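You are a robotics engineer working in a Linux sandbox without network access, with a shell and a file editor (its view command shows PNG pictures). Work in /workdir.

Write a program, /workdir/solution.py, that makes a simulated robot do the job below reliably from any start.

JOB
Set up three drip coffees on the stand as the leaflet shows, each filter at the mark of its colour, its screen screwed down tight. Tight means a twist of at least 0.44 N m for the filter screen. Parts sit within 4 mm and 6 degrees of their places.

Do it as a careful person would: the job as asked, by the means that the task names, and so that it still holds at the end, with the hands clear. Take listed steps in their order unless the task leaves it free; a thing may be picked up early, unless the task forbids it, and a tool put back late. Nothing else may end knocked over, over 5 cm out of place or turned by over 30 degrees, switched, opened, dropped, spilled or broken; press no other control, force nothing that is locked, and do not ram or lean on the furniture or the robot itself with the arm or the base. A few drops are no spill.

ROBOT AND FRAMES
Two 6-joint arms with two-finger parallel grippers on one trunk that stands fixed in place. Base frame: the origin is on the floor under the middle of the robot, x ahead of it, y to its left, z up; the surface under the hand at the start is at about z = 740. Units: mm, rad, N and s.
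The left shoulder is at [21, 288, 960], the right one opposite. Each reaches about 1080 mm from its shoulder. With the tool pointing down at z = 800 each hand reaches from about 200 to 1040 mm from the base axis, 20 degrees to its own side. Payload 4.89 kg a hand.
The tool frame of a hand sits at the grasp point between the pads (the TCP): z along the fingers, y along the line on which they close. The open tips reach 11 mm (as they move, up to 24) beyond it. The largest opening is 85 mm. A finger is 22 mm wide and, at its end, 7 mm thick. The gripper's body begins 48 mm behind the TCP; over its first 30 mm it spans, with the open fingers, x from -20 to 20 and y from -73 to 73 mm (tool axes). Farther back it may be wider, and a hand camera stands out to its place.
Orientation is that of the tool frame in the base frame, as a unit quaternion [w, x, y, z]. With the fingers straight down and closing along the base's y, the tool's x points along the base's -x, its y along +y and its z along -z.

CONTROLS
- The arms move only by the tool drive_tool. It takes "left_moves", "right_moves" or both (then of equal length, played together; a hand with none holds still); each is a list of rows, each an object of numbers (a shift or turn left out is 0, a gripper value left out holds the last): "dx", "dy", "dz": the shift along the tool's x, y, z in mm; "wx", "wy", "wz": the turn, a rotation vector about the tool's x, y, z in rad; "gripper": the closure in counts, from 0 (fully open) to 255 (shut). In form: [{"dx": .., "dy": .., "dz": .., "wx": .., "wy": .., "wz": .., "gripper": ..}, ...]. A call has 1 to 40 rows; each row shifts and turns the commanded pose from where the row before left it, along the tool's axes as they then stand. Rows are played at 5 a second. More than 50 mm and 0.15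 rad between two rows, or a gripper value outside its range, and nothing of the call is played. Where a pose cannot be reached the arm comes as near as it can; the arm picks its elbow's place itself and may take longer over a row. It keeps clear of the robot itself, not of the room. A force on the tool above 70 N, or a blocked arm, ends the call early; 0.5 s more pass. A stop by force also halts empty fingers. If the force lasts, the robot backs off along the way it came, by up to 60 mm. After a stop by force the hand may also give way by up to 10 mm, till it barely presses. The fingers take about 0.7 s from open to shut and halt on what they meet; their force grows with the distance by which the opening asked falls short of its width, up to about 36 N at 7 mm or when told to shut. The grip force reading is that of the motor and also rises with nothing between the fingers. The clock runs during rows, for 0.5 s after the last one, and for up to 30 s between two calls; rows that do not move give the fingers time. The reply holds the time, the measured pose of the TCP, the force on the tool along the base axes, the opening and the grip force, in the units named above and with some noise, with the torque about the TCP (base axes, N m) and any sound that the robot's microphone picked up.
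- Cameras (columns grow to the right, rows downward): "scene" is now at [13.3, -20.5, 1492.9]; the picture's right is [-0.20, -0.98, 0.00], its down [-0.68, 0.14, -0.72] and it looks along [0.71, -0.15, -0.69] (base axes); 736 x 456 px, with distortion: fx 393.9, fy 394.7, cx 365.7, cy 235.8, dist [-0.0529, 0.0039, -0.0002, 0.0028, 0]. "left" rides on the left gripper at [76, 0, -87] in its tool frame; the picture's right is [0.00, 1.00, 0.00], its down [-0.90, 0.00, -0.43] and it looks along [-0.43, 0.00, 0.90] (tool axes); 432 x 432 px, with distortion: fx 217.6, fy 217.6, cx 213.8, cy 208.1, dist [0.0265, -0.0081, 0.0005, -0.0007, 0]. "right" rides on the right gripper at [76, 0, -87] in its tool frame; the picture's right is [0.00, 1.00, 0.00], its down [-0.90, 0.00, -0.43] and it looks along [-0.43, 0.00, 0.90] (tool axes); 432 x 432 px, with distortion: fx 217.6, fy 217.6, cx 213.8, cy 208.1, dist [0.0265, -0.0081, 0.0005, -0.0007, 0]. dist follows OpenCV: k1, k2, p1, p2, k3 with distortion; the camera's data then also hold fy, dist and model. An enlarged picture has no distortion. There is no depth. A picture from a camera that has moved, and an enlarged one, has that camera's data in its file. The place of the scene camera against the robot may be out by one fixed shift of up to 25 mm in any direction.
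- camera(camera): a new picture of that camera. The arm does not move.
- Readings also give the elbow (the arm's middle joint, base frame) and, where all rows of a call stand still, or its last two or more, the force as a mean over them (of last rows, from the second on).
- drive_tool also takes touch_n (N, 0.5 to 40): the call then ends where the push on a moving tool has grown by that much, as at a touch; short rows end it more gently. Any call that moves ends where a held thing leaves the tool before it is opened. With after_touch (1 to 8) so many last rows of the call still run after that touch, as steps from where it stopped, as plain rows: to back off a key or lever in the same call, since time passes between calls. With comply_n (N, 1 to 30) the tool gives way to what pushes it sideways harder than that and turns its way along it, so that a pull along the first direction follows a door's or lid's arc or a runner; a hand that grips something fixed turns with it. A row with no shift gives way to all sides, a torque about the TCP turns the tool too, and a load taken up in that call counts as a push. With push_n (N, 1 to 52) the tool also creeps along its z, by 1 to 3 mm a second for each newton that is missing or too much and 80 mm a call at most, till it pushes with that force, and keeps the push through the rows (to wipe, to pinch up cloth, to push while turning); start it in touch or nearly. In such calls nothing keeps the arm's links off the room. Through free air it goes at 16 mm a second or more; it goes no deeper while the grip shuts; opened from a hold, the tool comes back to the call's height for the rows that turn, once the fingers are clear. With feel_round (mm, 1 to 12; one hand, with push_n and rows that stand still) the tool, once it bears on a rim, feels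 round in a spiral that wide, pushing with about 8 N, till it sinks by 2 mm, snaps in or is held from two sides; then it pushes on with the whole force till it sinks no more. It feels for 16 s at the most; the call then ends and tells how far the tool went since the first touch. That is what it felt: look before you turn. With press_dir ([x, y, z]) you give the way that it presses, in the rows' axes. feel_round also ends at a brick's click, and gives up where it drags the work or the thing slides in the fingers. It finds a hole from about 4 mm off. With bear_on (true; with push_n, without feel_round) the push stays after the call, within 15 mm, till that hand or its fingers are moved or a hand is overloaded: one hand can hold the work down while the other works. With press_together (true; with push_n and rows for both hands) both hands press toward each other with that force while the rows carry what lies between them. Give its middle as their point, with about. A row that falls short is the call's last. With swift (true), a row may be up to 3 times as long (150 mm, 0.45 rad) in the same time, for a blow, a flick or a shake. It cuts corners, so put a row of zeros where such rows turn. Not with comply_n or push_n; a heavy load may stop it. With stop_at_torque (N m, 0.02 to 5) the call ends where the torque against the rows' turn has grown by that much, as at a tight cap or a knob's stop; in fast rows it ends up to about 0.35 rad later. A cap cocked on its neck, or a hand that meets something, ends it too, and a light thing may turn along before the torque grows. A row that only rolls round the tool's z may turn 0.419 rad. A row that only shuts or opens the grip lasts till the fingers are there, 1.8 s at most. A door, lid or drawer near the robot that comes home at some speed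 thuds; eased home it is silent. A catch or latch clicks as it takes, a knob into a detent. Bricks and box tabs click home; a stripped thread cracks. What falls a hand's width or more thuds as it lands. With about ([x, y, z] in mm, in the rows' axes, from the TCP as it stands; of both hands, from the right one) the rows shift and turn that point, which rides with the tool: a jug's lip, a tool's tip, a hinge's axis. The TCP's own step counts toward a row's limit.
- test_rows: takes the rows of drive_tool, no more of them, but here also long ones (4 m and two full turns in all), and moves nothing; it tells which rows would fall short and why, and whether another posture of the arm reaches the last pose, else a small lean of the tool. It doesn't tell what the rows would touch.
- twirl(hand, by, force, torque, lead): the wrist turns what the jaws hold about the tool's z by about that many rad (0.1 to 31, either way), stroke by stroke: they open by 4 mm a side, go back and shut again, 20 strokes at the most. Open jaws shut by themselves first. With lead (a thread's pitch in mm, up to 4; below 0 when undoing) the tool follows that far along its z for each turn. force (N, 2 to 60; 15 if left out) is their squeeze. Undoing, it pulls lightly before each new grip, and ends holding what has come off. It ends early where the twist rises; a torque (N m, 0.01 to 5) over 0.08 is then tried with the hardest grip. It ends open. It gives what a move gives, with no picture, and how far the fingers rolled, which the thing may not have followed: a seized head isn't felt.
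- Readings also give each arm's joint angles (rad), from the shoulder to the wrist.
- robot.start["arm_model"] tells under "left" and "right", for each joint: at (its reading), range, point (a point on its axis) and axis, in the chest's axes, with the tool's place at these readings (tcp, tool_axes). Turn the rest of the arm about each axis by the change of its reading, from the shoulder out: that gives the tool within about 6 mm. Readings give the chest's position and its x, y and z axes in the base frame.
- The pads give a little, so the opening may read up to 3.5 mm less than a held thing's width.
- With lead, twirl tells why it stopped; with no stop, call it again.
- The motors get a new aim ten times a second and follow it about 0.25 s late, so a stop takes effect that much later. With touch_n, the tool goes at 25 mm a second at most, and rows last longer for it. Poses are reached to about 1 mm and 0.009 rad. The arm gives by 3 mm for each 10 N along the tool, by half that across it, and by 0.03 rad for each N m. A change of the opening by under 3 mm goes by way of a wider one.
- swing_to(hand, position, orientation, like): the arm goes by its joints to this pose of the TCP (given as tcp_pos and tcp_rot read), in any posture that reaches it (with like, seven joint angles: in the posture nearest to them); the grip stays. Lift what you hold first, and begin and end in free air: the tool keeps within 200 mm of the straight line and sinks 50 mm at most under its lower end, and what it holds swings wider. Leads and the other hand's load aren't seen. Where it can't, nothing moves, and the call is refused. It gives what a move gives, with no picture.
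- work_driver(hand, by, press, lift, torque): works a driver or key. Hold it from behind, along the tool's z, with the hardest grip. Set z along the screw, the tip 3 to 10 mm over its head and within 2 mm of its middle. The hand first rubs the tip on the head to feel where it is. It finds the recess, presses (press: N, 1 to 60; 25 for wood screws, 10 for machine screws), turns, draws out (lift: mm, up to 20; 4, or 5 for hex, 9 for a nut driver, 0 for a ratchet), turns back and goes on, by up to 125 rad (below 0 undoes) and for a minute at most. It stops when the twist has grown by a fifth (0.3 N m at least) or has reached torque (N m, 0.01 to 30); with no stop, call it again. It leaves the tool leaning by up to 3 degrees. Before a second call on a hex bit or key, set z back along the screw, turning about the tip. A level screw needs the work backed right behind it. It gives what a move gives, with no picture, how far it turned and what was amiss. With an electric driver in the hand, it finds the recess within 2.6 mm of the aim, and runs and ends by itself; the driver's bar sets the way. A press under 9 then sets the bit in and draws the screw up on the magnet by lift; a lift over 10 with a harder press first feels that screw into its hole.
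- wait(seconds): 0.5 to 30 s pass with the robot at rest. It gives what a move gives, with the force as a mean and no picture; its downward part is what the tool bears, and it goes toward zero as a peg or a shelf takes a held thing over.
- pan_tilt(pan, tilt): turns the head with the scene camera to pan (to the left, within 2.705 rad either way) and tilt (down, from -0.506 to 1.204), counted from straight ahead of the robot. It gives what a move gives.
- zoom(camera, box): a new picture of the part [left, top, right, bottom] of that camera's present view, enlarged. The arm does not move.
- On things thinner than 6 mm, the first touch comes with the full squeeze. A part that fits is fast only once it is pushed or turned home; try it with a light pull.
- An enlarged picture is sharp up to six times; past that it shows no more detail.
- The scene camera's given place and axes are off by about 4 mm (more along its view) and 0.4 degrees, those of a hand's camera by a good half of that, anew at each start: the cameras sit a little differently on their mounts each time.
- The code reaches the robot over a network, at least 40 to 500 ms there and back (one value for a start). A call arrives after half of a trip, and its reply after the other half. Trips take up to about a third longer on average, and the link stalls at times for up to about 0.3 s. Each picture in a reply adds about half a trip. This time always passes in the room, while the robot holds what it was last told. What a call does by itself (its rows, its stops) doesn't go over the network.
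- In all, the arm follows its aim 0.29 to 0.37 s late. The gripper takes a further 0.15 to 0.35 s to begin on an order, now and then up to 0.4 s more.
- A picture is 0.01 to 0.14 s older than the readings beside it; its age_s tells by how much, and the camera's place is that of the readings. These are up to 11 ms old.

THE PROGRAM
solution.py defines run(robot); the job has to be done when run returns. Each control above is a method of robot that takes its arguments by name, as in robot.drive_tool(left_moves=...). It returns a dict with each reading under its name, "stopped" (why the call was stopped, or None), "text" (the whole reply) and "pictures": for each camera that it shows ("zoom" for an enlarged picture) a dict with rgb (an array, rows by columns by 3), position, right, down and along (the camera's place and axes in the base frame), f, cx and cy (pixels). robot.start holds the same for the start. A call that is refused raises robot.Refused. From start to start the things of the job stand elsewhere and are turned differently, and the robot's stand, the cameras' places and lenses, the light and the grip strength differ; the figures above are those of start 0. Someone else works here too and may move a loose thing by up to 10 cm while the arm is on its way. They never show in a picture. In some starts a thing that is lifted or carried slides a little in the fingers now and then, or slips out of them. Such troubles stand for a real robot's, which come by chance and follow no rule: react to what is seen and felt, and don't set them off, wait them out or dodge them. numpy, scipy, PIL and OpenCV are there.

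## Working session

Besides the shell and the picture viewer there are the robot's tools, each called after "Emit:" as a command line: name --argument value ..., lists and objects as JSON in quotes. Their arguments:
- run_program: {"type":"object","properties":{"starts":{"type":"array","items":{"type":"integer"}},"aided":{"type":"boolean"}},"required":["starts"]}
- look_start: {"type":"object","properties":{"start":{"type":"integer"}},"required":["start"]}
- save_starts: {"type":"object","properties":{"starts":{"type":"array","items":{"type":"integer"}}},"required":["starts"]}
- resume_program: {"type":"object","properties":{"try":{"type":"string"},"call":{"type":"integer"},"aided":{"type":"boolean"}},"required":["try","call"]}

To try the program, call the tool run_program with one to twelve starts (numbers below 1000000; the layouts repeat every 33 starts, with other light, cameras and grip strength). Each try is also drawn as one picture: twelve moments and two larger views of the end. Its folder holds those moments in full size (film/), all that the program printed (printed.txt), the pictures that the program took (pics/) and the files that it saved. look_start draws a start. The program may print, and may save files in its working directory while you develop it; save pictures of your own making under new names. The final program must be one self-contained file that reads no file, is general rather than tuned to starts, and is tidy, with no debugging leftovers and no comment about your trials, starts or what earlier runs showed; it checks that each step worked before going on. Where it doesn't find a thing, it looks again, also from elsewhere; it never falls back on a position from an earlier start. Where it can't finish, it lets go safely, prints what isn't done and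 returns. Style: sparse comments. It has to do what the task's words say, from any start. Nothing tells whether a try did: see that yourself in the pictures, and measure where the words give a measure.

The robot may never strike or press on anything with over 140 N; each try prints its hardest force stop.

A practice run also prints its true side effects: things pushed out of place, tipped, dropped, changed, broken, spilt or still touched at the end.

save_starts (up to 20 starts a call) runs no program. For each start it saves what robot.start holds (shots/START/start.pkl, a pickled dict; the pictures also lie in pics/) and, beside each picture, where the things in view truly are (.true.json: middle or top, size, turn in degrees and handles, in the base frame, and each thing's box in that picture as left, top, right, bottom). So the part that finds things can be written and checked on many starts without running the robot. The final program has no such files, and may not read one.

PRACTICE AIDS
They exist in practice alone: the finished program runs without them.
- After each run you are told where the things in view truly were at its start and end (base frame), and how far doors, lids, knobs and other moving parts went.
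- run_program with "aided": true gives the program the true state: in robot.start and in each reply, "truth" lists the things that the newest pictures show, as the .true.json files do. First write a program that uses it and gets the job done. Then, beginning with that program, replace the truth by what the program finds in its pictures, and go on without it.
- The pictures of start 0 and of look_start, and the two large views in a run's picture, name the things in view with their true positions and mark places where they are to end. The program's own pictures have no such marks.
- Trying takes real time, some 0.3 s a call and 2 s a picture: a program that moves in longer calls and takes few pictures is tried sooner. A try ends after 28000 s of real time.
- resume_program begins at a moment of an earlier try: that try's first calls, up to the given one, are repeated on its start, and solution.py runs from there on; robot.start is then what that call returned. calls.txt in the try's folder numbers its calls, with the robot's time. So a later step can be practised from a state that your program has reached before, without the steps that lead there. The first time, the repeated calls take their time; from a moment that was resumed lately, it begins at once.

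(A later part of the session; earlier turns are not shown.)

```bash
cd /workdir && cat src/a_geom.py src/b_shapes.py src/c_vision.py
```

```text
"""Sets up three drip coffees on their stand: glass, saucer, cup, screen (screwed tight), lid."""
from contextlib import contextmanager, suppress
from copy import copy
from functools import lru_cache
from itertools import product

import cv2
import numpy as np
from scipy.optimize import least_squares, linear_sum_assignment
from scipy.spatial import cKDTree
from scipy.spatial.transform import Rotation

TABLE = 740.0
UP = np.array([0.0, 0.0, 1.0])
COLOURS = ('red', 'gold', 'blue')
PAINTS = COLOURS + ('dark', 'milk', 'steel', 'wood', 'bamboo', 'paper', 'tint')


class Trouble(Exception):
    """A step did not work."""


class NoWay(Trouble):
    """No free path was found, and nothing has moved."""


# ---------------------------------------------------------------- geometry

def norm(v):
    return np.linalg.norm(v, axis=-1)


def unit(v):
    return v / np.maximum(norm(v), 1e-9)[..., None]


def dot(a, b):
    return (a * b).sum(-1)


def turn(vector):
    vector = np.asarray(vector, float)
    return Rotation.from_rotvec(vector.reshape(-1, 3)).as_matrix().reshape(vector.shape + (3,))


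def turn_vector(matrix):
    return Rotation.from_matrix(matrix).as_rotvec()


def spin(angle):
    return turn(np.multiply.outer(angle, UP))


def swing_vector(a, b):
    """The shortest rotation that takes direction a to direction b."""
    axis = np.cross(a, b) + (1e-8, 0, 0)
    return unit(axis) * np.arctan2(norm(axis), dot(a, b))[..., None]


def swing(a, b):
    return turn(swing_vector(a, b))


def axis_of(pose):
    """A pose is the place of a thing's middle and its turn as a rotation vector."""
    return turn(pose[..., 3:])[..., 2]


def pose_of(middle, axis=UP):
    return np.concatenate(np.broadcast_arrays(middle, swing_vector(UP, axis)), -1)


def apply(matrix, vector):
    return (matrix @ np.asarray(vector)[..., None])[..., 0]


def grid(*axes):
    return np.stack(np.meshgrid(*axes, indexing='ij'), -1).reshape(-1, len(axes))


def ring(radius, z, count):
    a = (np.arange(count) + 0.5) * 2 * np.pi / count
    return np.stack([radius * np.cos(a), radius * np.sin(a), np.full(count, float(z))], 1)


def ramp(x, low, high):
    return np.clip((x - low) / (high - low), 0, 1)


# ---------------------------------------------------------------- shapes

def circle_edge(radius, z, spacing, centre=(0, 0, 0)):
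    points = ring(radius, z, max(10, int(2 * np.pi * radius / spacing)))
    return points + centre, unit(np.cross(UP, points))


def line_edges(corners, spacing):
    edges = []
    for a, b in zip(np.array(corners[:-1], float), np.array(corners[1:], float)):
        count = max(1, round(norm(b - a) / spacing))
        along = (np.arange(count)[:, None] + 0.5) / count
        edges.append((a + along * (b - a), np.tile(unit(b - a), (count, 1))))
    return edges


def rectangle(x, y, width, depth, z):
    return [(x + i * width / 2, y + j * depth / 2, z) for i, j in ((-1, -1), (1, -1), (1, 1), (-1, 1), (-1, -1))]


def join(pairs):
    return tuple(np.concatenate(column) for column in zip(*pairs))


class Rigid:
    """A thing that turns only about the vertical: its edges, and spots of known paint."""
    moved, offset = np.add, np.subtract

    def __init__(self, edges, spots):
        self.outline = join(edges) + join([(np.array(p, float), np.full(len(p), PAINTS.index(paint)))
                                           for paint, p in spots])
        self.radius = norm(self.outline[0]).max()

    def piece(self, x, reach):
        """Only so much of it as lies near a place along its length."""
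        points, tangents, spots, paints = self.outline
        edges, painted = (np.abs(p[:, 0] - x) < reach for p in (points, spots))
        piece = copy(self)
        piece.outline = points[edges], tangents[edges], spots[painted], paints[painted]
        return piece

    def views(self, eye, poses):
        for group in np.array_split(np.arange(len(poses)), len(poses) // 20000 + 1):
            yield group, spin(poses[group, 5]), self.outline


class Lathe:
    """A round part. Profiles are (radius, height, paint of the face that follows), from its foot."""

    def __init__(self, name, profile, blocks, rests, shell=()):
        self.name, self.profile, self.blocks, self.rests = name, profile, blocks, np.radians(rests)
        self.radius = max(r for r, _, _ in blocks)
        self.height = max(top for _, _, top in blocks)
        self.faces = [(np.array(a[:2], float), np.array(b[:2], float), a[2])
                      for line in (profile, shell) for a, b in zip(line, line[1:])]
        section = np.zeros((4 * 80, 4 * 45), np.uint8)
        cv2.fillPoly(section, [np.array([(4 * r, 4 * z + 8) for r, z, _ in profile], np.int32)], 1)
        self.section = cv2.erode(section, np.ones((5, 5), np.uint8)).astype(bool)

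    def depth(self, tilt):
        """How far its lowest point lies under its middle."""
        return max(r * np.sin(tilt) + (self.height / 2 - z) * np.cos(tilt) for r, *ends in self.blocks for z in ends)

    def unrest(self, tilt):
        """From 0 to 1, how far a tilt is from one at which it lies still."""
        return ramp(np.abs(tilt - self.rests).min(), 0.25, 0.5)

    def in_sight(self, points, eye):
        rays = points[:, None] + unit(eye - points)[:, None] * np.arange(1, 90, 0.8)[:, None]
        r = np.clip(4 * norm(rays[..., :2]) + 0.5, 0, self.section.shape[1] - 1).astype(int)
        z = np.clip(4 * rays[..., 2] + 8.5, 0, self.section.shape[0] - 1).astype(int)
        return ~self.section[z, r].any(1)

    @lru_cache(maxsize=None)
    def outline(self, elevation, distance):
        """What an eye in the part's x-z plane sees of it, about the part's middle."""
        middle = UP * self.height / 2
        eye = middle + distance * np.array([np.cos(elevation), 0, np.sin(elevation)])
        spacing = 3 if distance < 500 else 5
        creases = {tuple(end) for face in self.faces for end in face[:2] if end[0] > 2.5}
        edges = [circle_edge(r, z, spacing) for r, z in sorted(creases)]
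        spots = []
        for a, b, paint in self.faces:
            out, up = unit(b - a)[::-1] * (1, -1)
            cosine = (a[0] - up * (eye[2] - a[1]) / out) / max(eye[0], 1e-3) if out > 0.1 else 1
            if abs(cosine) < 1 and norm(b - a) > 4:
                for sine in np.sqrt(1 - cosine ** 2) * np.array([-1, 1]):
                    edges += line_edges([(r * cosine, r * sine, z) for r, z in (a, b)],
                                        0.6 * spacing / max(np.cos(elevation), 0.1))
            for r, _, z in line_edges([(a[0], 0, a[1]), (b[0], 0, b[1])], 8)[0][0]:
                points = ring(r, z, max(3, int(r * min(norm(b - a), 8) / 14)))
                facing = dot(out * unit(points * (1, 1, 0)) + up * UP, unit(eye - points)) > 0.25
                if paint:
                    spots.append((points[facing], np.full(facing.sum(), PAINTS.index(paint))))
        (points, tangents), (spots, paints) = join(edges), join(spots)
        seen, shown = self.in_sight(points, eye), self.in_sight(spots, eye)
        return points[seen] - middle, tangents[seen], spots[shown] - middle, paints[shown]

    def views(self, eye, poses):
        axis, to_eye = axis_of(poses), eye - poses[:, :3]
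        side = unit(np.cross(axis, to_eye) + 1e-6)
        frames = np.stack([np.cross(side, axis), side, axis], -1)
        elevation = np.round(np.arcsin(np.clip(dot(axis, unit(to_eye)), -1, 1)) / 0.05)
        keys = elevation + 1j * np.round(8 * np.log(norm(to_eye)))
        for key in np.unique(keys):
            group = np.flatnonzero(keys == key)
            yield group, frames[group], self.outline(0.05 * key.real, np.exp(key.imag / 8))

    @staticmethod
    def moved(poses, steps):
        return pose_of(poses[..., :3] + steps[..., :3], apply(turn(steps[..., 3:]), axis_of(poses)))

    @staticmethod
    def offset(poses, origin):
        return np.concatenate([(poses - origin)[..., :3], swing_vector(axis_of(origin), axis_of(poses))], -1)


# After each profile: the part as a pile of (radius, bottom, top), and the tilts at which it lies still.
GLASS = Lathe('glass', [(0, 8, 'milk'), (21.4, 8, 'milk'), (22, 22, 'milk'), (0, 22, None)],
              [(28, 0, 72)], (0, 87, 180), shell=[(24, 0, None), (28, 72, None), (25, 72, None)])
SAUCER = Lathe('saucer', [(r, z, 'tint') for r, z in (
    (0, 0), (24, 0), (24, 7), (40, 7), (40, 19), (37.7, 19), (37.7, 10), (31.2, 10), (31.2, 16), (29.3, 16),
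    (29.3, 10), (0, 10))], [(24, 0, 7), (40, 7, 19)], (0, 180))
CUP = Lathe('cup', [(0, 0, 'tint'), (28, 0, 'tint'), (28, 50, 'tint'), (25, 50, 'tint'), (25, 18, 'dark'),
                    (0, 18, None)], [(28, 0, 50)], (0, 90, 180))
SCREEN = Lathe('screen', [(r, z, 'steel') for r, z in (
    (0, 0), (23.25, 0), (23.25, 2), (5, 2), (5, 15), (3.8, 15), (3.8, 30), (7.8, 30), (7.8, 42), (0, 42))],
    [(23, 0, 3), (8, 3, 42)], (0, 111))
LID = Lathe('lid', [(r, z, 'tint') for r, z in (
    (0, 0), (24, 0), (24, 6), (29.5, 6), (29.5, 8), (24, 8), (24, 19), (20, 22))]
    + [(9, 22, 'dark'), (9, 36, 'dark'), (0, 36, None)], [(29.5, 0, 8), (24, 8, 22), (9, 22, 36)], (0, 126))
CUP_WITH_SCREEN = Lathe('cup', CUP.profile[:4] + [(25, 18, None)] + [(r, z + 18, p) for r, z, p in SCREEN.profile[1:]],
                        CUP.blocks, (0,))
TINTED = (SAUCER, CUP, LID)
STEPS = (GLASS, SAUCER, CUP, SCREEN, LID)
# Height of each part's foot in the stack; the screen's is where it meets the thread.
SEATS = {GLASS: TABLE + 12, SAUCER: TABLE + 77, CUP: TABLE + 87, SCREEN: TABLE + 110, LID: TABLE + 131}
THREAD = 5.0

WELLS = grid([-94.0, 0.0, 94.0], [8.0], [12.0])
MARKS = [grid(x + np.array([-15, 0, 15]), [-40], [12]) for x in WELLS[:, 0]]
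STAND = Rigid(line_edges(rectangle(0, 0, 270, 110, 12), 10)
              + [circle_edge(25.7, 0, 5, well) for well in WELLS]
              + [edge for x in WELLS[:, 0] for edge in line_edges(rectangle(x, -40, 50, 18, 12), 6)],
              [('wood', grid([-128, -47, 47, 128], [-20, 15, 45], [12])), ('tint', np.concatenate(MARKS))])
BOARD = Rigid([edge for depth, z in ((318, 6), (330, 6)) for edge in line_edges(rectangle(0, 0, 250, depth, z), 12)
               if abs(edge[1][0, 0]) > 0.5]
              + [edge for x, z in ((125, 4), (-125, 4), (-125, -4))
                 for edge in line_edges([(x, -159, z), (x, 159, z)], 12)],
              [('bamboo', grid([-115, -60, 60, 115], np.linspace(-145, 145, 6), [4])),
               ('steel', grid([-145, 145], np.linspace(-145, 145, 6), [-4]))])
LEAFLET = Rigid(line_edges([(0, -213, 0), (0, 213, 0), (150, 213, 265), (150, -213, 265), (0, -213, 0)], 12),
                [('paper', [(150 * t, y, 265 * t) for t in (0.05, 0.5, 0.92) for y in range(-190, 191, 76)])])
TABLE_TOP = Rigid(line_edges([(600, 600, 0), (50, 600, 0)], 15) + line_edges([(0, 550, 0), (0, -550, 0)], 15)
                  + line_edges([(50, -600, 0), (600, -600, 0)], 15),
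                  [('steel', grid([15, 200, 400], [-575, 575], [0]))])


# ---------------------------------------------------------------- vision

class Picture:
    """An enlarged picture, ready for matching: edges by direction, and how much each pixel shows each paint."""
    BINS, FINE = 12, 5

    def __init__(self, shot, mount=np.zeros(6)):
        self.given = np.array(shot['position']), np.stack([shot['right'], shot['down'], shot['along']], 1)
        self.f, self.centre = float(shot['f']), np.array([shot['cx'], shot['cy']])
        self.size = np.array(shot['rgb'].shape[1::-1])
        self.remount(mount)
        rgb = cv2.GaussianBlur(np.asarray(shot['rgb'], np.float32), (0, 0), 0.9)
        self.find_edges(rgb)
        self.find_paints(rgb)

    def remount(self, mount):
        eye, axes = self.given
        self.eye, self.axes = eye + axes @ mount[:3], axes @ turn(mount[3:])

    def find_edges(self, rgb):
        gx, gy = (cv2.Sobel(rgb, cv2.CV_32F, *order) / 8 for order in ((1, 0), (0, 1)))
        channel = np.argmax(gx ** 2 + gy ** 2, -1)[..., None]
        gx, gy = (np.take_along_axis(g, channel, -1)[..., 0] for g in (gx, gy))
        strength = np.hypot(gx, gy)
        floor = max(1.5, 2.2 * np.percentile(strength, 30))
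        edges = cv2.Canny(np.int16(50 * gx), np.int16(50 * gy), 50 * floor, 90 * floor, L2gradient=True)
        edges[0, 0] = 255
        v, u = np.nonzero(edges)
        heading = np.arctan2(gy[v, u], gx[v, u])
        self.gaps = np.empty((self.BINS,) + edges.shape, np.uint8)
        for k, gap in enumerate(self.gaps):
            along = np.cos(2 * heading - 2 * np.pi * k / self.BINS) > 0.8
            blank = np.ones(edges.shape, np.uint8)
            blank[v[along], u[along]] = 0
            gap[:] = self.FINE * np.minimum(cv2.distanceTransform(blank, cv2.DIST_L2, 5), 255 // self.FINE)
        self.gaps[:, [0, -1]] = self.gaps[:, :, [0, -1]] = 255
        self.edges = np.stack([u, v], 1).astype(float)
        self.tree = cKDTree(self.signature(self.edges, heading))

    @staticmethod
    def signature(pixels, heading):
        return np.c_[pixels, 5 * np.cos(2 * heading), 5 * np.sin(2 * heading)]

    def find_paints(self, rgb):
        r, g, b = np.moveaxis(rgb + 4, -1, 0)
        top = np.maximum(np.maximum(r, g), b)
        vivid = 1 - np.minimum(np.minimum(r, g), b) / top
        maps = {'red': ramp(1 - np.maximum(g, b) / r, 0.4, 0.6),
                'gold': ramp(1 - b / g, 0.42, 0.58) * ramp(g / r, 0.52, 0.62) * ramp(g / r, 1.05, 0.95),
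                'blue': ramp(1 - r / b, 0.3, 0.5) * ramp(g / b, 0.95, 0.8),
                'dark': ramp(top, 150, 100) * ramp(vivid, 0.65, 0.45),
                'milk': ramp(np.minimum(r, g), 120, 175) * ramp(vivid, 0.36, 0.26) * ramp(b / g, 1.04, 0.97),
                'steel': ramp(vivid, 0.45, 0.2),
                'wood': ramp(g / r, 0.86, 0.76) * ramp(g / r, 0.42, 0.52) * ramp(b / g, 1.1, 1.0),
                'bamboo': ramp(vivid, 0.25, 0.35) * ramp(g / r, 0.66, 0.73) * ramp(g / r, 0.97, 0.9),
                'paper': ramp(top, 140, 190) * ramp(vivid, 0.28, 0.18)}
        maps['tint'] = np.max([maps[c] for c in COLOURS], 0)
        self.paints = np.stack([np.uint8(255 * maps[p]) for p in PAINTS])
        self.paints[:, [0, -1]] = self.paints[:, :, [0, -1]] = 0

    def project(self, points):
        local = (points - self.eye) @ self.axes
        return self.centre + self.f * local[..., :2] / np.maximum(local[..., 2:], 1)

    def scale(self, points):
        """Pixels to a millimetre."""
        return self.f / np.maximum((points - self.eye) @ self.axes[:, 2], 1)

    def shows(self, points, border=0):
        pixels = self.project(points)
        return ((pixels > border) & (pixels < self.size - 1 - border)).all(-1)

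    def read(self, maps, layer, x, y):
        """Looks maps up at the slopes x, y from the camera's axis."""
        u, v = (np.clip(self.f * slope + (c + 0.5), 0, n - 1).astype(np.int32)
                for slope, c, n in zip((x, y), self.centre.tolist(), self.size.tolist()))
        return maps.ravel()[(layer * maps.shape[1] + v) * maps.shape[2] + u]

    def batches(self, shape, poses):
        """For like poses: their numbers, middles and axes as the camera sees them, and the model's outline."""
        for group, frames, outline in shape.views(self.eye, poses):
            middles = np.float32((poses[group, :3] - self.eye) @ self.axes).T[..., None]
            frames = np.float32(self.axes.T @ frames).transpose(1, 0, 2)
            for i in range(0, len(group), 400):
                yield group[i:i + 400], middles[:, i:i + 400], frames[:, i:i + 400], outline

    def paint_match(self, shape, poses, colour='tint'):
        match = np.zeros(len(poses))
        for batch, middle, frames, (_, _, spots, paints) in self.batches(shape, poses):
            layer = np.where(paints == PAINTS.index('tint'), PAINTS.index(colour), paints)
            x, y, z = middle + frames @ np.float32(spots.T)
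            match[batch] = self.read(self.paints, layer, x / z, y / z).sum(1) / (255 * max(1, len(spots)))
        return match

    def edge_match(self, shape, poses, slack):
        match = np.zeros(len(poses))
        for batch, middle, frames, (points, tangents, _, _) in self.batches(shape, poses):
            (x, y, z), (dx, dy, dz) = middle + frames @ np.float32(points.T), frames @ np.float32(tangents.T)
            x, y = x / z, y / z
            layer = np.rint(np.arctan2(dx - x * dz, y * dz - dy) * (self.BINS / np.pi)).astype(np.int32)
            gap = self.read(self.gaps, layer % self.BINS, x, y) / (self.FINE * (1.2 + slack * self.f / middle[2]))
            match[batch] = np.maximum(0, 1 - gap * gap).mean(1)
        return match

    def pull(self, points, tangents, slack):
        """The picture's edges nearest to a model's: their places, normals and weights."""
        pixels = self.project(points)
        along = self.project(points + 0.1 * tangents) - pixels
        heading = np.arctan2(along[:, 0], -along[:, 1])
        gap, nearest = self.tree.query(self.signature(pixels, heading))
        weight = 1 / (1 + (gap / (1.2 + slack * self.scale(points))) ** 2) ** 2
        return self.edges[nearest], np.stack([np.cos(heading), np.sin(heading)], 1), weight

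    def fit(self, shape, pose, prior, spread, slacks):
        """Slides a model onto the edges. spread is how far each figure of the pose may be from the prior."""
        for slack in slacks:
            _, (frame,), (points, tangents, _, _) = next(shape.views(self.eye, pose[None]))
            arms = points @ frame.T
            targets, normals, weight = self.pull(pose[:3] + arms, tangents @ frame.T, slack)
            pixels = self.project(pose[:3] + arms)
            slope = np.stack([dot(self.project(pose[:3] + arms + 0.01 * e) - pixels, normals) / 0.01
                              for e in np.eye(3)], 1)
            slope = np.c_[slope, np.cross(arms, slope)]
            weighted = slope.T * weight / 4
            pull = weighted @ dot(targets - pixels, normals) - shape.offset(pose, prior) / spread ** 2
            pose = shape.moved(pose, np.linalg.solve(weighted @ slope + np.diag(spread ** -2), pull))
        return pose

    def best_fit(self, shape, poses, prior, spread, colour='tint', tries=5, slack=3.0):
        """Fits from the most likely of the poses, then from around the best; gives its score and pose."""
        def rate(poses, slack):
            return self.edge_match(shape, poses, slack) - 0.012 * norm(shape.offset(poses, prior) / spread) ** 2

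        rng = np.random.default_rng(0)
        jitter = np.minimum(spread, np.sqrt(tries) * np.repeat([1, 1.2 / shape.radius], 3))
        fits = []
        for _ in range(2):
            order = np.argsort(-rate(poses, slack))[:tries]
            fits += [self.fit(shape, poses[i], prior, spread, np.geomspace(0.8 * slack, 0.3, 6)) for i in order]
            scores = rate(np.array(fits), 0.5)
            best = fits[np.argmax(scores)]
            poses, slack = shape.moved(best, jitter * rng.normal(size=(300 * tries, 6))), 1.0
        return scores.max() * np.sqrt(self.paint_match(shape, best[None], colour)[0]), best


def best_of(sights):
    return max(sights, key=lambda sight: sight[0], default=(0.0, None))


def tilts(most):
    """Tilts about a sixth of a radian apart."""
    return np.concatenate([np.zeros((1, 3))] + [ring(0.17 * k, 0, 6 * k) for k in range(1, most + 1)])


def combine(places, turns):
    return np.c_[np.repeat(places, len(turns), 0), np.tile(turns, (len(places), 1))]


def peaks(poses, scores, apart, count):
    """Groups of good poses, best first, that lie apart from each other."""
    order = np.argsort(-scores)[:4000]
    for _ in range(count):
        if not len(order):
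            return
        near = norm(poses[order, :2] - poses[order[0], :2]) < apart
        yield poses[order[near][:40]]
        order = order[~near]


# How far a pose may be from what is expected, in mm and rad.
STANDING = np.array([6, 6, 0.7, 0.01, 0.01, 0.01])
LEVEL = np.array([6, 6, 4, 0.01, 0.01, 0.01])
SNUG = np.array([3, 3, 3, 0.08, 0.08, 0.08])
LOOSE = np.array([15, 15, 6, 0.3, 0.3, 0.3])
RESTING = np.array([50, 50, 3, 0.25, 0.25, 0.25])
ANYHOW = np.array([50, 50, 6, 1.0, 1.0, 1.0])
SHIFTED = np.array([15, 15, 1e-2, 1e-5, 1e-5, 0.06])
FLAT = np.array([50, 50, 1e-2, 1e-5, 1e-5, 1.0])
EVERY_WAY = np.concatenate([ring(np.sin(a), np.cos(a), max(1, round(18 * np.sin(a))))
                            for a in np.radians([1, 22, 45, 68, 90, 111, 132, 155, 178])])


def refine(picture, part, pose, spread):
    """(score, pose) of a part that is close to the given pose."""
    near = np.arange(-9, 10, 3)
    turns = tilts(2 if spread[3] > 0.1 else 0) @ turn(pose[3:]).T
    poses = part.shape.moved(pose, combine(grid(near, near, near[np.abs(near) < spread[2]]), turns))
    return picture.best_fit(part.shape, poses, pose, spread, part.colour, tries=8)


def find_held(picture, part, pose, pinch, across):
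    """(score, pose) of a part between the pads. It is likelier to have stayed than to have slid or turned there."""
    shape, slide = part.shape, np.stack([unit(np.cross(across, UP)), UP])
    near = np.arange(-2, 3)
    stayed = picture.best_fit(shape, shape.moved(pose, grid(near, near, near, [0], [0], [0])), pose, SNUG,
                              part.colour, slack=1.5)
    turns = np.outer(np.arange(-1.1, 1.15, 0.1), across)
    slides = grid(*[np.arange(-12, 13, 2)] * 2) @ slide
    poses = np.concatenate([pose_of(pinch + apply(r, pose[:3] - pinch) + slides, r @ axis_of(pose))
                            for r in turn(turns)])
    scores = picture.edge_match(shape, poses, 1.5) * np.sqrt(picture.paint_match(shape, poses, part.colour))
    slid = [picture.best_fit(shape, group, group[0], SNUG, part.colour, tries=2, slack=1.5)
            for group in peaks(poses, scores, 4, 4)]
    return best_of([stayed] + [(score - 0.05, pose) for score, pose in slid])


def find_parts(picture, shape, colour, area):
    """(score, pose) of likely parts of one kind that stand on the given points of the table."""
    places = np.c_[area, np.full(len(area), TABLE + 5 + shape.height / 2)]
    places = places[picture.shows(places, 0.7 * shape.radius * picture.scale(places)[:, None])]
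    upright = combine(places, tilts(0))
    paint = picture.paint_match(shape, upright, colour)
    upright, paint = upright[paint > 0.35], paint[paint > 0.35]
    rough = np.sqrt(paint) * picture.edge_match(shape, upright, 4.0)
    poses = combine(upright[np.argsort(-rough)[:500], :3], tilts(2))
    scores = picture.edge_match(shape, poses, 2.5) * np.sqrt(picture.paint_match(shape, poses, colour))
    return [picture.best_fit(shape, group, group[0] * (1, 1, 1, 0, 0, 0), RESTING, colour, tries=2)
            for group in peaks(poses[scores > 0.4], scores[scores > 0.4], 25, 3 if shape in TINTED else 6)]


def find_fallen(picture, shape, colour, supports, count, tries):
    """(score, pose) of likely parts of one kind that lie any way up over the given points."""
    supports, rated = supports[picture.shows(supports + 20 * UP)], []
    for axis in EVERY_WAY:
        tilt = np.arccos(axis[2])
        poses = pose_of(supports + UP * shape.depth(tilt), axis)
        paint = picture.paint_match(shape, poses, colour)
        poses, paint = poses[paint > 0.25], paint[paint > 0.25]
        scores = np.sqrt(paint) * picture.edge_match(shape, poses, 4.0) - 0.1 * shape.unrest(tilt)
        best = np.argsort(-scores)[:200]
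        rated.append((poses[best], scores[best]))
    fits = (picture.best_fit(shape, group, group[0], ANYHOW, colour, tries, slack=4.0)
            for group in peaks(*join(rated), 25, count))
    return [(score - 0.2 * shape.unrest(norm(pose[3:])), pose) for score, pose in fits]


def find_rigid(picture, shape, xs, ys, z, degrees, slack, spread=FLAT):
    """(score, pose) of the likeliest place of a stand, board, leaflet or table."""
    poses = combine(grid(xs, ys, [z]), grid([0], [0], np.radians(degrees)))
    paint = picture.paint_match(shape, poses)
    poses, paint = poses[np.argsort(-paint)[:15000]], np.sort(paint)[::-1][:15000]
    return best_of(picture.best_fit(shape, group, group[0], spread, tries=3, slack=slack)
                   for group in peaks(poses, paint * picture.edge_match(shape, poses, slack), 4 * slack, 5))


def calibrate(pictures, stand):
    """How a hand's camera sits on its mount, and the stand's pose, from views of the stand."""
    points, tangents = STAND.outline[:2]
    matches = []
    for picture in pictures:
        near = np.arange(-45, 46, 5)
        score, pose = find_rigid(picture, STAND, stand[0] + near, stand[1] + near, stand[2],
                                 np.degrees(stand[5]) + np.arange(-4, 5, 2), 5.0, FLAT + (0, 0, 4, 0, 0, 0))
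        if score > 0.35:
            stand = np.r_[pose[:2], stand[2:5], pose[5]]
            axes = spin(pose[5])
            matches.append((picture, picture.pull(pose[:3] + points @ axes.T, tangents @ axes.T, 0.6)))
    if len(matches) < 2:
        raise Trouble('the hand camera does not see the stand')

    def misses(x):
        out = [x[:6] / (3, 3, 4, 0.005, 0.005, 0.005)]
        for picture, (targets, normals, weight) in matches:
            picture.remount(x[:6])
            pixels = picture.project((x[6], x[7], stand[2]) + points @ spin(x[8]).T)
            out.append(np.sqrt(weight) * dot(targets - pixels, normals))
        return np.concatenate(out)

    x = least_squares(misses, np.r_[np.zeros(6), stand[[0, 1, 5]]], loss='soft_l1', x_scale='jac').x
    return x[:6], np.r_[x[6:8], stand[2:5], x[8]]
```

```bash
cd /workdir && cat src/d_arm.py src/e_plan.py
```

```text
# ---------------------------------------------------------------- the arm and the room

SIDES = {'left': -1.0, 'right': 1.0}
ARM_BASE = np.array([60.0, -420.0, 960.0])
WRIST = 242.0
ROLL_LIMIT = np.radians(170)
CAMERA = np.array([76.0, 0.0, -87.0])
CAMERA_AXES = np.array([[0, -0.903, -0.43], [1, 0, 0], [0, -0.43, 0.903]])
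PARKED = {'left': np.array([480.0, 450.0, 1000.0]), 'right': np.array([450.0, -580.0, 1000.0])}
ROOMY = 25.0
BACK = 65.0


def tool(heading, lean=0.0):
    """Fingers down with the camera toward the heading; lean tips the fingers that way and the camera up."""
    return spin(heading) @ turn(np.multiply.outer(lean, (0, -1.0, 0))) @ np.diag([1.0, -1.0, -1.0])


def tip_length(opening):
    return np.sqrt(57.5 ** 2 - (opening / 2 - 5.5) ** 2) - 33


@lru_cache(maxsize=None)
def hand_balls(opening):
    """The hand as balls (x, y, z, radius) in the tool frame."""
    y, tip = opening / 2, tip_length(opening)
    upper, lower = np.array([55 + opening / 12, -63.5 - 0.28 * opening]), np.array([y + 25.7, tip - 51])
    finger = [(8, y + 3.5, tip - back, 3.5) for back in (3, 14, 25, 35)] + [
        (4, y + 10, tip - 11, 4), (4, y + 10, tip - 22, 4), (6, y + 15, tip - 38, 8),
        (12, y + 7.7, tip - 44.5, 7.5), (13, y / 2 + 10.5, tip / 2 - 61, 6.5),
        (9, *lower, 7), (9, *(lower + upper) / 2, 8), (9, *upper, 8)]
    body = [(0, 14, -84, 24), (0, -14, -84, 24), (0, 0, -108, 40), (0, 0, -145, 42), (0, 0, -190, 45),
            (82, 0, -100, 27), (55, 0, -118, 14)] + [(-38, side, z, 15) for side in (-8, 8) for z in (-78, -100)]
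    return np.array([(i * x, j * y, z, r) for x, y, z, r in finger for i in (-1, 1) for j in (-1, 1)] + body)


def posture(side, position, rotation):
    """For tool poses: the reach to spare, the wrist's roll, and the arm as balls."""
    mirror = np.array([1, SIDES[side], 1])
    x, y, z = (rotation[..., i] * mirror for i in range(3))
    wrist = position * mirror - WRIST * z - ARM_BASE
    heading = np.arctan2(wrist[..., 1], wrist[..., 0]) - np.arcsin(134 / np.maximum(norm(wrist[..., :2]), 135))
    across = np.stack([-np.sin(heading), np.cos(heading), 0 * heading], -1)
    link = unit(np.cross(z, across))
    end = wrist - 100 * link - 134 * across
    span = norm(end)[..., None]
    along = (425 ** 2 - 392 ** 2 + span ** 2) / (2 * span)
    elbow = along * unit(end) + np.sqrt(np.maximum(425 ** 2 - along ** 2, 0)) * np.cross(unit(end), across)
    centres = np.stack([wrist, wrist - 20 * z, wrist - 50 * link] + [end + d * across for d in (-10, 45, 100, 150)]
                       + [end + t * (elbow - end) + 7 * across for t in (0.15, 0.3, 0.45, 0.6, 0.8, 1)], -2)
    radii = np.broadcast_to(np.repeat([[58.0], [72.0]], (3, 10), 0), centres.shape[:-1] + (1,))
    balls = np.concatenate([(centres + ARM_BASE) * mirror, radii], -1)
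    spare = np.minimum(817 - span[..., 0], 1000 * (0.95 - np.abs(dot(z, across))))
    return spare, np.arctan2(dot(link, y), -dot(link, x)), balls


def place_balls(balls, position, rotation):
    centres = position[..., None, :] + balls[:, :3] @ np.swapaxes(rotation, -1, -2)
    return np.concatenate([centres, np.broadcast_to(balls[:, 3:], centres.shape[:-1] + (1,))], -1)


def load_balls(shape, middle, axis):
    rings = [ring(r, z - shape.height / 2, 12) for r, low, high in shape.blocks for z in (low, high)]
    points = middle + np.concatenate(rings) @ swing(UP, axis).T
    return np.c_[points, np.zeros(len(points))]


def outside(points, pose, size):
    """How far points are outside a rectangle on the table."""
    return (np.abs((points[..., :2] - pose[:2]) @ spin(pose[5])[:2, :2]) - np.divide(size, 2)).max(-1)


class Part:
    def __init__(self, shape, colour, pose, well=None):
        self.shape, self.colour, self.pose, self.well = shape, colour, pose, well

    @property
    def kind(self):
        return self.shape, self.colour

    @property
    def fallen(self):
        return norm(self.pose[3:]) > 0.55

    def overlaps(self, other):
        """Whether the two cannot both be where they are thought to be."""
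        if {self.shape, other.shape} == {SCREEN, CUP} and other.well is not None:
            return False
        apart = self.pose[:3] - other.pose[:3]
        return (norm(apart[:2]) < 0.7 * (self.shape.radius + other.shape.radius)
                and abs(apart[2]) < 0.35 * (self.shape.height + other.shape.height))

    @property
    def resting(self):
        """Whether it stands on the table or a board."""
        return not self.fallen and self.pose[2] - self.shape.height / 2 < TABLE + 17

    def __str__(self):
        return f'{self.colour} {self.shape.name}' if self.shape in TINTED else self.shape.name


class Room:
    """What is known of the table and all on it."""

    def __init__(self):
        self.stand = self.leaflet = self.table = None
        self.boards, self.parts, self.marks = [], [], []
        self.other_arm = np.zeros((0, 4))

    def loose(self):
        return [part for part in self.parts if part.well is None]

    def stack(self, well):
        return sorted((part for part in self.parts if part.well == well), key=lambda part: part.pose[2])

    def wells(self, stand=None):
        stand = self.stand if stand is None else stand
        return stand[..., None, :3] + WELLS @ np.swapaxes(spin(stand[..., 5]), -1, -2)

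    def open_wells(self, part):
        """The wells on which this part comes next."""
        return [well for well in range(3)
                if len(self.stack(well)) == STEPS.index(part.shape) and part.colour in ('tint', self.marks[well])]

    def seat(self, shape, well):
        """The pose that a part is to have on its stack."""
        under = [self.wells()[well]] + [part.pose for part in self.stack(well)[:min(3, STEPS.index(shape))]]
        return pose_of(np.r_[under[-1][:2], SEATS[shape] + shape.height / 2])

    def move_stand(self, stand):
        for part in self.parts:
            if part.well is not None:
                part.pose[:3] = stand[:3] + spin(stand[5] - self.stand[5]) @ (part.pose[:3] - self.stand[:3])
        self.stand = stand

    @contextmanager
    def minding(self, balls):
        """Meanwhile the other arm is in the way too."""
        self.other_arm = balls[balls[:, 3] > 5]
        yield
        self.other_arm = balls[:0]

    def off_stand(self, points):
        return outside(points, self.stand, (270, 110))

    def area(self, spacing, centre, radius):
        """Points of the table round a centre, but for those under the leaflet."""
        points = self.table[:2] + grid(np.arange(15, 640, spacing), np.arange(-585, 586, spacing))
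        return points[(norm(points - centre) < radius) & (self.off_leaflet(points) > 15)]

    def supports(self, spacing, centre, radius):
        """Points on which a fallen part may lie: on the table, on the stand, and on or in a stack."""
        area = self.area(spacing, centre, radius)
        points = [np.c_[area, TABLE + np.where(self.off_stand(area) > 0, 5, 20)]]
        for well, place in enumerate(self.wells()):
            for top in self.stack(well)[:4][-2:]:
                heights = top.pose[2] + top.shape.height * np.array([[-0.15], [0.15], [0.5]])
                points.append(combine(area[norm(area - place[:2]) < 30], heights))
        return np.concatenate(points)

    def off_leaflet(self, points):
        return outside(points, self.leaflet + np.r_[spin(self.leaflet[5]) @ (300, 0, 0), 0, 0, 0], (600, 420))

    def solids(self, skip, flat_things):
        """(middle, axes, half sizes, is round, weight). Low flat things are known well: a gap to them counts more."""
        def box(pose, middle, size, weight=1.0, pitch=0.0):
            axes = spin(pose[5])
            return pose[:3] + axes @ middle, axes @ turn((0, pitch, 0)), np.array(size) / 2, False, weight

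        # The wall to the left, the shelf in its corner, and the furniture behind the robot.
        yield box(self.table, (550, 1150, 400), (800, 1000, 2400))
        yield box(self.table, (650, 600, 620), (320, 320, 760))
        yield box(self.table, (-1290, 0, 400), (1000, 4000, 2400))
        yield box(self.leaflet, (110, 0, 112), (80, 426, 305), pitch=np.radians(30))
        if flat_things:
            yield box(self.table, (0, 0, -100), (3000, 3000, 200), 3.0)
            yield box(self.stand, (0, 0, 0), (270, 110, 24), 2.0)
        for board in self.boards:
            yield box(board, (0, 0, 0), (250, 330, 8), 1.0 + 2 * flat_things)
            for y in (-162, 162):
                yield box(board, (0, y, 2), (250, 8, 12), 1.0 + flat_things)
        for part in self.parts:
            if part not in skip:
                axes = swing(UP, axis_of(part.pose))
                for r, low, high in part.shape.blocks:
                    yield (part.pose[:3] + axes[:, 2] * (low + high - part.shape.height) / 2, axes,
                           np.array([r, r, (high - low) / 2]), True, 1.0)

    def clearance(self, balls, skip=(), flat_things=True):
        """The least gap between each set of balls and the things of the room, up to ROOMY."""
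        x, y, z, radius = flat = np.ascontiguousarray(balls.reshape(-1, 4).T, np.float32)
        gap = np.full(len(x), ROOMY, np.float32)
        for middle, axes, half, is_round, weight in self.solids(skip, flat_things):
            (cx, cy, cz), (ex, ey, ez) = middle.tolist(), (np.abs(axes) @ half + ROOMY).tolist()
            near = np.flatnonzero((np.abs(y - cy) < ey + radius) & (np.abs(z - cz) < ez + radius)
                                  & (np.abs(x - cx) < ex + radius))
            if len(near):
                local = np.abs((flat[:3, near].T - middle) @ axes)
                if is_round:
                    local[:, 0], local[:, 1] = norm(local[:, :2]), 0
                over = local - half
                distance = norm(np.maximum(over, 0)) + np.minimum(over.max(1), 0)
                gap[near] = np.minimum(gap[near], weight * (distance - radius[near]))
        for bx, by, bz, size in self.other_arm.tolist():
            gap = np.minimum(gap, np.sqrt((x - bx) ** 2 + (y - by) ** 2 + (z - bz) ** 2) - radius - size)
        return gap.reshape(balls.shape[:-1]).min(-1)

    def judge(self, side, position, rotation, balls, skip=()):
        """For tool poses: the reach to spare, the wrist's roll and the clearance of hand and arm."""
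        spare, roll, arm = posture(side, position, rotation)
        spare = np.where(np.abs(roll) < ROLL_LIMIT, spare, -1)
        gap, able = np.full(spare.shape, -ROOMY), spare > 0
        if able.any():
            hand = place_balls(balls, position[able], rotation[able])
            gap[able] = self.clearance(np.concatenate([hand, arm[able]], -2), skip)
        return spare, roll, gap

    def route(self, side, start, goal, balls, skip=()):
        """Tool poses from start to goal that rise clear of everything on the way, or None."""
        (p0, r0), (p1, r1) = start, goal
        _, _, z, w = Rotation.from_matrix(r1 @ r0.T).as_quat(canonical=True)
        twist = 2 * np.arctan2(z, w)
        rest = turn_vector(spin(-twist) @ r1 @ r0.T)
        floor = 12 + max([TABLE + 30] + [part.pose[2] + part.shape.height / 2 + 6
                                         for part in self.loose() if part not in skip])
        low = max(p[2] - (place_balls(balls, p, r) @ (0, 0, 1, -1)).min() for p, r in (start, goal))
        lowest = floor + low if norm(p1[:2] - p0[:2]) > 90 else 0
        base = ARM_BASE * (1, SIDES[side], 1)
        best = None
        for pull, rise in sorted(grid([0, 50, 130, 260], [0, 25, 60, 110, 180]).tolist(), key=sum):
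            corners = [np.r_[p[:2] + pull * unit((base - p)[:2]), max(p[2], lowest) + rise] for p in (p0, p1)]
            for angle in (twist, twist - np.copysign(2 * np.pi, twist)):
                steps = int(max(norm(corners[1] - corners[0]) / 40, (abs(angle) + norm(rest)) / 0.14)) + 1
                up, down = (int(np.ceil(norm(a - b) / 30)) for a, b in zip(corners, (p0, p1)))
                positions = np.concatenate([np.linspace(p0, corners[0], up, endpoint=False),
                                            np.linspace(*corners, steps, endpoint=False),
                                            np.linspace(corners[1], p1, down + 1)])
                t = np.clip((np.arange(len(positions)) - up) / steps, 0, 1)
                rotations = spin(t * angle) @ turn(np.outer(t, rest)) @ r0
                spare, roll, _ = posture(side, positions, rotations)
                if (spare[1:].min() < min(2, spare[0] - 10) or np.abs(np.diff(roll)).max() > 1
                        or np.abs(roll[1:]).max() > max(ROLL_LIMIT, abs(roll[0]))):
                    continue
                fine = [np.concatenate([a, (a[1:] + a[:-1]) / 2]) for a in (positions, rotations)]
                gap = self.clearance(arm_balls(side, *fine, balls), skip)
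                wanted = np.minimum(gap[0] + 0.3 * norm(fine[0] - p0), gap[len(t) - 1] + 0.3 * norm(fine[0] - p1))
                short = (np.minimum(wanted - 2, 16) - gap).max()
                if short <= 0:
                    return positions, rotations
                if gap.min() >= min(6, gap[0], gap[len(t) - 1]) and (best is None or short < best[0]):
                    best = short, (positions, rotations)


def arm_balls(side, position, rotation, balls):
    return np.concatenate([place_balls(balls, position, rotation), posture(side, position, rotation)[2]], -2)


class Camera:
    def __init__(self, robot, name):
        self.robot, self.name, self.lens, self.mount = robot, name, robot.start['pictures'][name], np.zeros(6)
        self.size = np.array(self.lens['rgb'].shape[1::-1])

    def enlarge(self, slopes, width):
        """An enlarged picture round a direction; both are given as slopes from the camera's axis."""
        half = np.clip(self.lens['f'] * width / self.size.min(), 1 / 12, 1 / 2) * self.size
        bent = slopes * (1 + self.lens['dist'][0] * min(slopes @ slopes, 1))
        centre = np.clip((self.lens['cx'], self.lens['cy']) + self.lens['f'] * bent, half, self.size - half)
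        reply = self.robot.zoom(camera=self.name, box=[int(v) for v in np.r_[centre - half, centre + half]])
        return Picture(reply['pictures']['zoom'], self.mount)

    def picture(self, point, radius):
        """An enlarged picture of all within a radius of the point."""
        eye, axes = self.place()
        ray = (point - eye) @ axes
        depth = max(ray[2], 50)
        return self.enlarge(ray[:2] / depth, radius * norm(ray) / depth ** 2)

    def close_up(self, shape, pose, margin=12):
        return self.picture(pose[:3], np.hypot(shape.radius, shape.height / 2) + margin)

    def hidden(self, point, balls):
        eye = self.place()[0]
        return (norm(np.cross(unit(point - eye), balls[:, :3] - eye)) < balls[:, 3] + 3).any()


class Head(Camera):
    def __init__(self, robot):
        super().__init__(robot, 'scene')
        self.pictures = []

    def place(self):
< truncated lines 294-312 >
...obot, side)
        self.side, self.readings = side, readings
        self.span, self.part, self.grip, self.held = 85.0, None, None, None
        self.home = list(self.read('joint angles'))

    def read(self, name):
        return self.readings[f'{self.side}_{name}']

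    @property
    def position(self):
        return np.array(self.read('tcp_pos'), float)

    @property
    def rotation(self):
        return Rotation.from_quat(np.roll(self.read('tcp_rot'), -1)).as_matrix()

    def place(self):
        return self.position + self.rotation @ CAMERA, self.rotation @ CAMERA_AXES

    def balls(self):
        own = hand_balls(self.span)
        return np.concatenate([own, load_balls(self.part.shape, *self.held)]) if self.part else own

    def foot(self):
        return self.held[0] - self.part.shape.height / 2 * self.held[1]

    def drive(self, rows, **options):
        """Plays rows; gives the reason if they were stopped."""
        for first in range(0, len(rows), 40):
            self.readings.update(self.robot.drive_tool(**{self.side + '_moves': rows[first:first + 40]}, **options))
            if self.readings['stopped']:
                break
        return self.readings['stopped']

    def follow(self, positions, rotations, **options):
        shifts = apply(rotations[:-1].transpose(0, 2, 1), np.diff(positions, axis=0))
        turns = turn_vector(rotations[:-1].transpose(0, 2, 1) @ rotations[1:])
        rows = [dict(zip(('dx', 'dy', 'dz', 'wx', 'wy', 'wz'), row)) for row in np.c_[shifts, turns].tolist()]
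        return self.drive(rows + [{'dz': 0.0}] * (not options), **options)

    def move(self, position, rotation=None, step=25.0, **options):
        start = self.rotation
        change = np.zeros(3) if rotation is None else turn_vector(rotation @ start.T)
        count = int(max(norm(position - self.position) / step, norm(change) / 0.12)) + 2
        return self.follow(np.linspace(self.position, position, count),
                           turn(np.linspace(0 * change, change, count)) @ start, **options)

    def glide(self, position, rotation=None, step=25.0):
        if stopped := self.move(position, rotation, step):
            raise Trouble(stopped)

    def feel(self, position, force=4.0, step=3.5):
        """Goes slowly toward a position; tells whether it touched something."""
        return bool(self.move(position, step=step, touch_n=force))

    def swing_home(self):
        self.readings.update(self.robot.swing_to(hand=self.side, position=PARKED[self.side].tolist(),
                                                 orientation=[0, 0, 1, 0], like=self.home))

    def back_off(self):
        self.glide(self.position - BACK * self.rotation[:, 2], step=18)

    def aim(self, point, target, way=UP):
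        """Lines a point of the tool frame up with a target; the last bit goes by the wrist, which is finer."""
        for _ in range(5):
            position, rotation = self.position, self.rotation
            miss = target - position - rotation @ point
            miss -= (miss @ way) * way
            if norm(miss) < 0.35:
                return
            if norm(miss) > 1.4:
                self.glide(position + miss)
                continue
            lever = rotation @ (point + (0, 0, WRIST))
            tilted = turn(np.cross(lever, miss - way * (miss @ lever) / (way @ lever)) / (lever @ lever)) @ rotation
            self.glide(position + WRIST * (tilted - rotation)[:, 2], tilted)

    def push(self):
        """How hard the fingertips press."""
        return -(self.read('ft_force') @ self.rotation[:, 2])

    def ease(self):
        for _ in range(6):
            if self.push() > 2.5:
                self.drive([{'dz': -0.17 * self.push()}] * 2 + [{'dz': 0.0}])

    def open(self, span):
        if span != self.span or self.part:
            self.drive([{'gripper': int(np.clip(3 * (85.3 - span), 0, 255)) if span < 85 else 0}])
        self.span, self.part = span, None

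    def close(self, width):
        """Shuts the fingers; tells whether they hold something that wide."""
        self.drive([{'gripper': 255}])
        self.span = width
        return self.holds()

    def holds(self):
        return -4.5 < self.read('opening') - self.span < 2.5

    def check_hold(self):
        if not self.holds():
            raise Trouble(f'the {self.part} slipped out')


# ---------------------------------------------------------------- planning

LEANS = np.radians([0, 10, 20, 30, 38, 45, 52, 58])
HEADINGS = np.radians(np.arange(0, 360, 15))
NEVER = 1e3


class Grip:
    """How a part lies in the fingers. lean is the tool's against the part, poise the tool's when it is set down."""
    # Width where it is held, opening to take it, height of the fingertips over its foot.
    USUAL = {GLASS: (56, 74, 42), SAUCER: (80, 85, 6), CUP: (56, 74, 25), SCREEN: (16, 36, 30.5), LID: (18, 38, 24)}
    # For a fallen part: width and height of its broadest hold, and the tilt from which it drops back on its foot.
    BROAD = {GLASS: (54, 40, 0.25), SAUCER: (80, 13, 0.8), CUP: (56, 25, 0.45), SCREEN: (46.5, 1, 0.6),
             LID: (59, 7, 0.7)}

    def __init__(self, shape, lean, broad, middle=None):
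        self.shape, self.lean, self.broad, self.axis = shape, lean, broad, tool(0, lean)[2]
        self.poise = np.clip(lean, -0.6, LEANS[-1])
        self.cost = 5 * abs(self.poise)
        if broad:
            self.width, height, most = self.BROAD[shape]
            self.opening, self.approach = min(85, self.width + 18), 35
            self.middle = (0, 0, tip_length(self.width) - 7) + (shape.height / 2 - height) * self.axis
            left = abs(lean - self.poise) / most
            self.cost += 8 * left ** 2 if left < 1 else 40
        else:
            self.width, self.opening, tips = self.USUAL[shape]
            self.approach = min(BACK, (shape.height - tips + 5) / np.cos(lean))
            x = -9 * min(1, lean / 0.8)
            rise = shape.height / 2 - tips - (x + 11) * np.sin(lean)
            self.middle = (x, 0, tip_length(self.width)) + rise * self.axis
        if middle is not None:
            self.middle = middle
        self.load = load_balls(shape, self.middle, self.axis)
        self.balls = np.r_[hand_balls(self.width), self.load]
        self.lookout = 30 * UP if broad else self.view_past()

    def view_past(self):
        """From where the part is set down to where the camera sees its seat past it, for heading 0."""
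        def bearing(points):
            return np.arctan2(CAMERA[0] - points[:, 0], points[:, 2] - CAMERA[2])

        seat = ring(31, (27 if self.shape is SCREEN else 8) - self.shape.height / 2, 12)
        for back in range(0, 200, 5):
            shift = np.array([-back, 0, self.shape.height + 22])
            if bearing(self.middle + (seat - shift) @ tool(0, self.lean)).max() < bearing(self.load).min():
                break
        return shift

    def taking(self, pose, heading):
        rotation = turn(pose[3:]) @ tool(heading, self.lean)
        return pose[:3] - rotation @ self.middle, rotation

    def setting(self, pose, heading):
        """The tool's pose at which the part, or else a fingertip, comes down on the foot of the given pose."""
        rotation = tool(heading, self.poise)
        front = self.balls[self.balls[:, 2] > -10] if self.broad else self.load
        position = pose[:3] - rotation @ self.middle
        position[..., 2] = pose[2] - self.shape.height / 2 - (front @ np.r_[tool(0, self.poise)[2], -1]).min()
        return position, rotation


@lru_cache(maxsize=None)
def grips(shape, broad):
    return [Grip(shape, lean, broad) for lean in (np.radians(np.arange(-138, 139, 8)) if broad else LEANS)]


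def strain(spare, roll, gap):
    cost = 40 / (np.maximum(gap, 0) + 1) + 30 / (np.maximum(spare, 0) + 2) + 2 * ramp(np.abs(roll), 2.5, 3)
    return np.where((gap < 2.5) | (spare < 3), NEVER, cost)


def grip_costs(room, side, choices, pose, skip, setting):
    """Cost and wrist roll, by grip and heading, of taking a part at a pose or of setting it down there."""
    stops, rotations = [], []
    for grip in choices:
        position, rotation = (grip.setting if setting else grip.taking)(pose, HEADINGS)
        above = spin(HEADINGS) @ grip.lookout if setting else 30 * UP
        stops.append([position + 3 * UP * (setting and grip.broad), position - BACK / 2 * rotation[..., 2],
                      position - BACK * rotation[..., 2], position + (42 if setting else 15) * UP, position + above])
        rotations.append([rotation] * 5)
    opening = min(grip.opening, grip.width + 10) if setting else grip.opening
    spare, roll, gap = room.judge(side, np.swapaxes(stops, 0, 1), np.swapaxes(rotations, 0, 1),
                                  hand_balls(opening), skip)
    spare[1:] += 15 * (spare[1:] > 3)
    return strain(spare.min(0), roll[0], gap.min(0)), roll[0]


def transfers(choices, take, give):
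    """(cost, grip, heading to take, heading to give) of the best ways from one pose to another."""
    (take_cost, take_roll), (give_cost, give_roll) = take, give
    rolled = np.abs(take_roll[:, :, None] - give_roll[:, None])
    own, lean = np.array([(grip.cost, abs(grip.poise)) for grip in choices]).T[..., None, None]
    cost = (take_cost[:, :, None] + give_cost[:, None] + own + rolled * (0.2 + lean)
            + NEVER * ((lean > 0.3) & (rolled > 2.6)))
    best = zip(*np.unravel_index(np.argsort(cost, axis=None)[:8], cost.shape))
    return [(cost[i, j, k], choices[i], HEADINGS[j], HEADINGS[k]) for i, j, k in best if cost[i, j, k] < NEVER]


def free_spots(room, part, near):
    """Poses of a part on flat, free places of the table and boards, the handiest first."""
    places = room.table[:3] + grid(np.arange(70, 380, 25), np.arange(-500, 501, 25), [0])
    radius, flat = part.shape.radius, np.ones(len(places), bool)
    for board in room.boards:
        off_board = outside(places, board, (250, 330))
        flat &= np.abs(off_board + 4) > radius + 14
        places[off_board < 0, 2] = TABLE + 8
    gap = np.min([norm(places[:, :2] - other.pose[:2]) - other.shape.radius for other in room.parts]
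                 + [room.off_stand(places), room.off_leaflet(places)], 0) - radius
    cost = norm(places[:, :2] - near) - 4 * np.minimum(gap, 60)
    poses, usable = pose_of(places + UP * part.shape.height / 2), flat & (gap > 22)
    return [group[0] for group in peaks(poses[usable], -cost[usable], 70, 10)]


HOLD_HEIGHT = SEATS[CUP] + 33
HOLD_SHORT = 9.0
KNOB_HEIGHT = SEATS[SCREEN] + 28.5 + tip_length(16)
DISC_HEIGHT = SEATS[SCREEN] - THREAD + 2 + tip_length(16)


def longest_run(flags):
    edges = np.flatnonzero(np.diff(np.r_[0, flags, 0])).reshape(-1, 2)
    return edges[np.argmax(np.diff(edges))] if len(edges) else (0, 0)


def upright_reach(side, places):
    """The reach to spare of an upright hand above screens at these places."""
    places = places * (1, 1, 0) + UP * (KNOB_HEIGHT + 20)
    return posture(side, places, np.broadcast_to(tool(0), places.shape + (3,)))[0]


def holder_poses(centre, stand_turn, backs=(0,)):
    """Poses from which a hand may hold a cup from the side, with its camera below."""
    headings = stand_turn + np.radians(np.arange(0, 360, 6))
    rotations = np.concatenate([tool(headings, np.radians(lean)) for lean in (-64, -70, -76, -82)])
    return np.r_[centre, HOLD_HEIGHT] - np.multiply.outer(np.add(backs, HOLD_SHORT), rotations[..., 2]), rotations


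def screwing_plan(room, well, skip=(), tried=()):
    """(cost, turning side, holding side, holder's pose, headings of a stroke, heading to tighten from) or None."""
    cup = room.stack(well)[2]
    skip, plans = [*skip, *room.stack(well)[2:]], []
    for turner, holder in (('left', 'right'), ('right', 'left')):
        reach = upright_reach(turner, cup.pose[:3])
        if reach < 3:
            continue
        toward = ARM_BASE * (1, SIDES[turner], 1) - cup.pose[:3]
        headings = np.arctan2(toward[1], toward[0]) + np.radians(np.arange(180, -181, -10))
        places = np.array([[np.r_[cup.pose[:2], z]] * len(headings)
                           for z in (DISC_HEIGHT, KNOB_HEIGHT - THREAD, KNOB_HEIGHT + 20)])
        stops, rotations = holder_poses(room.wells()[well, :2], room.stand[5], (0, 20, 40, BACK))
        spare, roll, gap = room.judge(holder, stops, np.array([rotations] * 4), hand_balls(70), skip)
        costs = strain(spare.min(0), roll[0], gap.min(0)) + sum(20 * (rotations[..., 2] @ way > 0.97) for way in tried)
        for i in np.argsort(costs)[:min(8, np.sum(costs < NEVER))]:
            with room.minding(arm_balls(holder, stops[0, i], rotations[i], hand_balls(56))):
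                spare, _, gap = room.judge(turner, places, np.array([tool(headings)] * 3), hand_balls(20), skip)
            first, last = longest_run((spare.min(0) > 0) & (gap[1:].min(0) > 8))
            deep_gap, k = max(((min(gap[0, k:k + 9].min(), 15), k) for k in range(first, last - 8)), default=(0, 0))
            if deep_gap > 2:
                cost = costs[i] + 40 / (deep_gap + 1) + 60 / (reach + 2) + 40 / (last - first)
                plans.append((cost, turner, holder, (stops[0, i], rotations[i]), headings[[first, last - 1]],
                              headings[k]))
    return min(plans, key=lambda plan: plan[0], default=None)


def workable(room, stand, limit):
    """Whether, with the stand at this pose, there will be room and reach to screw down all three screens."""
    built = copy(room)
    built.stand = stand
    built.parts = [Part(shape, 'tint', pose_of(np.r_[place[:2], SEATS[shape] + shape.height / 2]), well)
                   for well, place in enumerate(built.wells()) for shape in STEPS[:4]]
    plans = (screwing_plan(built, well) for well in np.argsort(-built.wells()[:, 0]))
    return all(plan and plan[0] < limit for plan in plans)


def stand_move(room, limit, skip=()):
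    """The nearest workable pose of the stand to which the way is free, or None."""
    moves = grid(np.arange(-140, 21, 10), np.arange(-100, 101, 10), [0], [0], [0], np.radians(np.arange(-63, 64, 9)))
    moves = moves[np.max([upright_reach(side, room.wells(room.stand + moves)) for side in SIDES], 0).min(-1) > 11]
    rim = np.concatenate([join(line_edges(rectangle(0, 0, 270, 110, z), 12))[0] for z in (-6, 12)])

    def sides(stand):
        return place_balls(np.c_[rim, np.zeros(len(rim))], stand[..., :3], spin(stand[..., 5]))

    size = np.c_[norm(moves[:, :2]) / 47, np.abs(moves[:, 5]) / 0.49]
    overhang = room.table[0] - sides(room.stand + moves)[..., 0].min(-1)
    order = np.argsort(norm(size) + (size.max(1) > 1) + np.maximum(overhang + 5, 0) / 12)
    least = min(8, room.clearance(sides(room.stand), skip, False) - 1)
    for move in moves[order[overhang[order] < 30]]:
        way = room.stand + np.outer((0.25, 0.5, 0.75, 1), move)
        if room.clearance(sides(way), skip, False).min() > least and workable(room, way[-1], limit):
            return way[-1]
    return None
```

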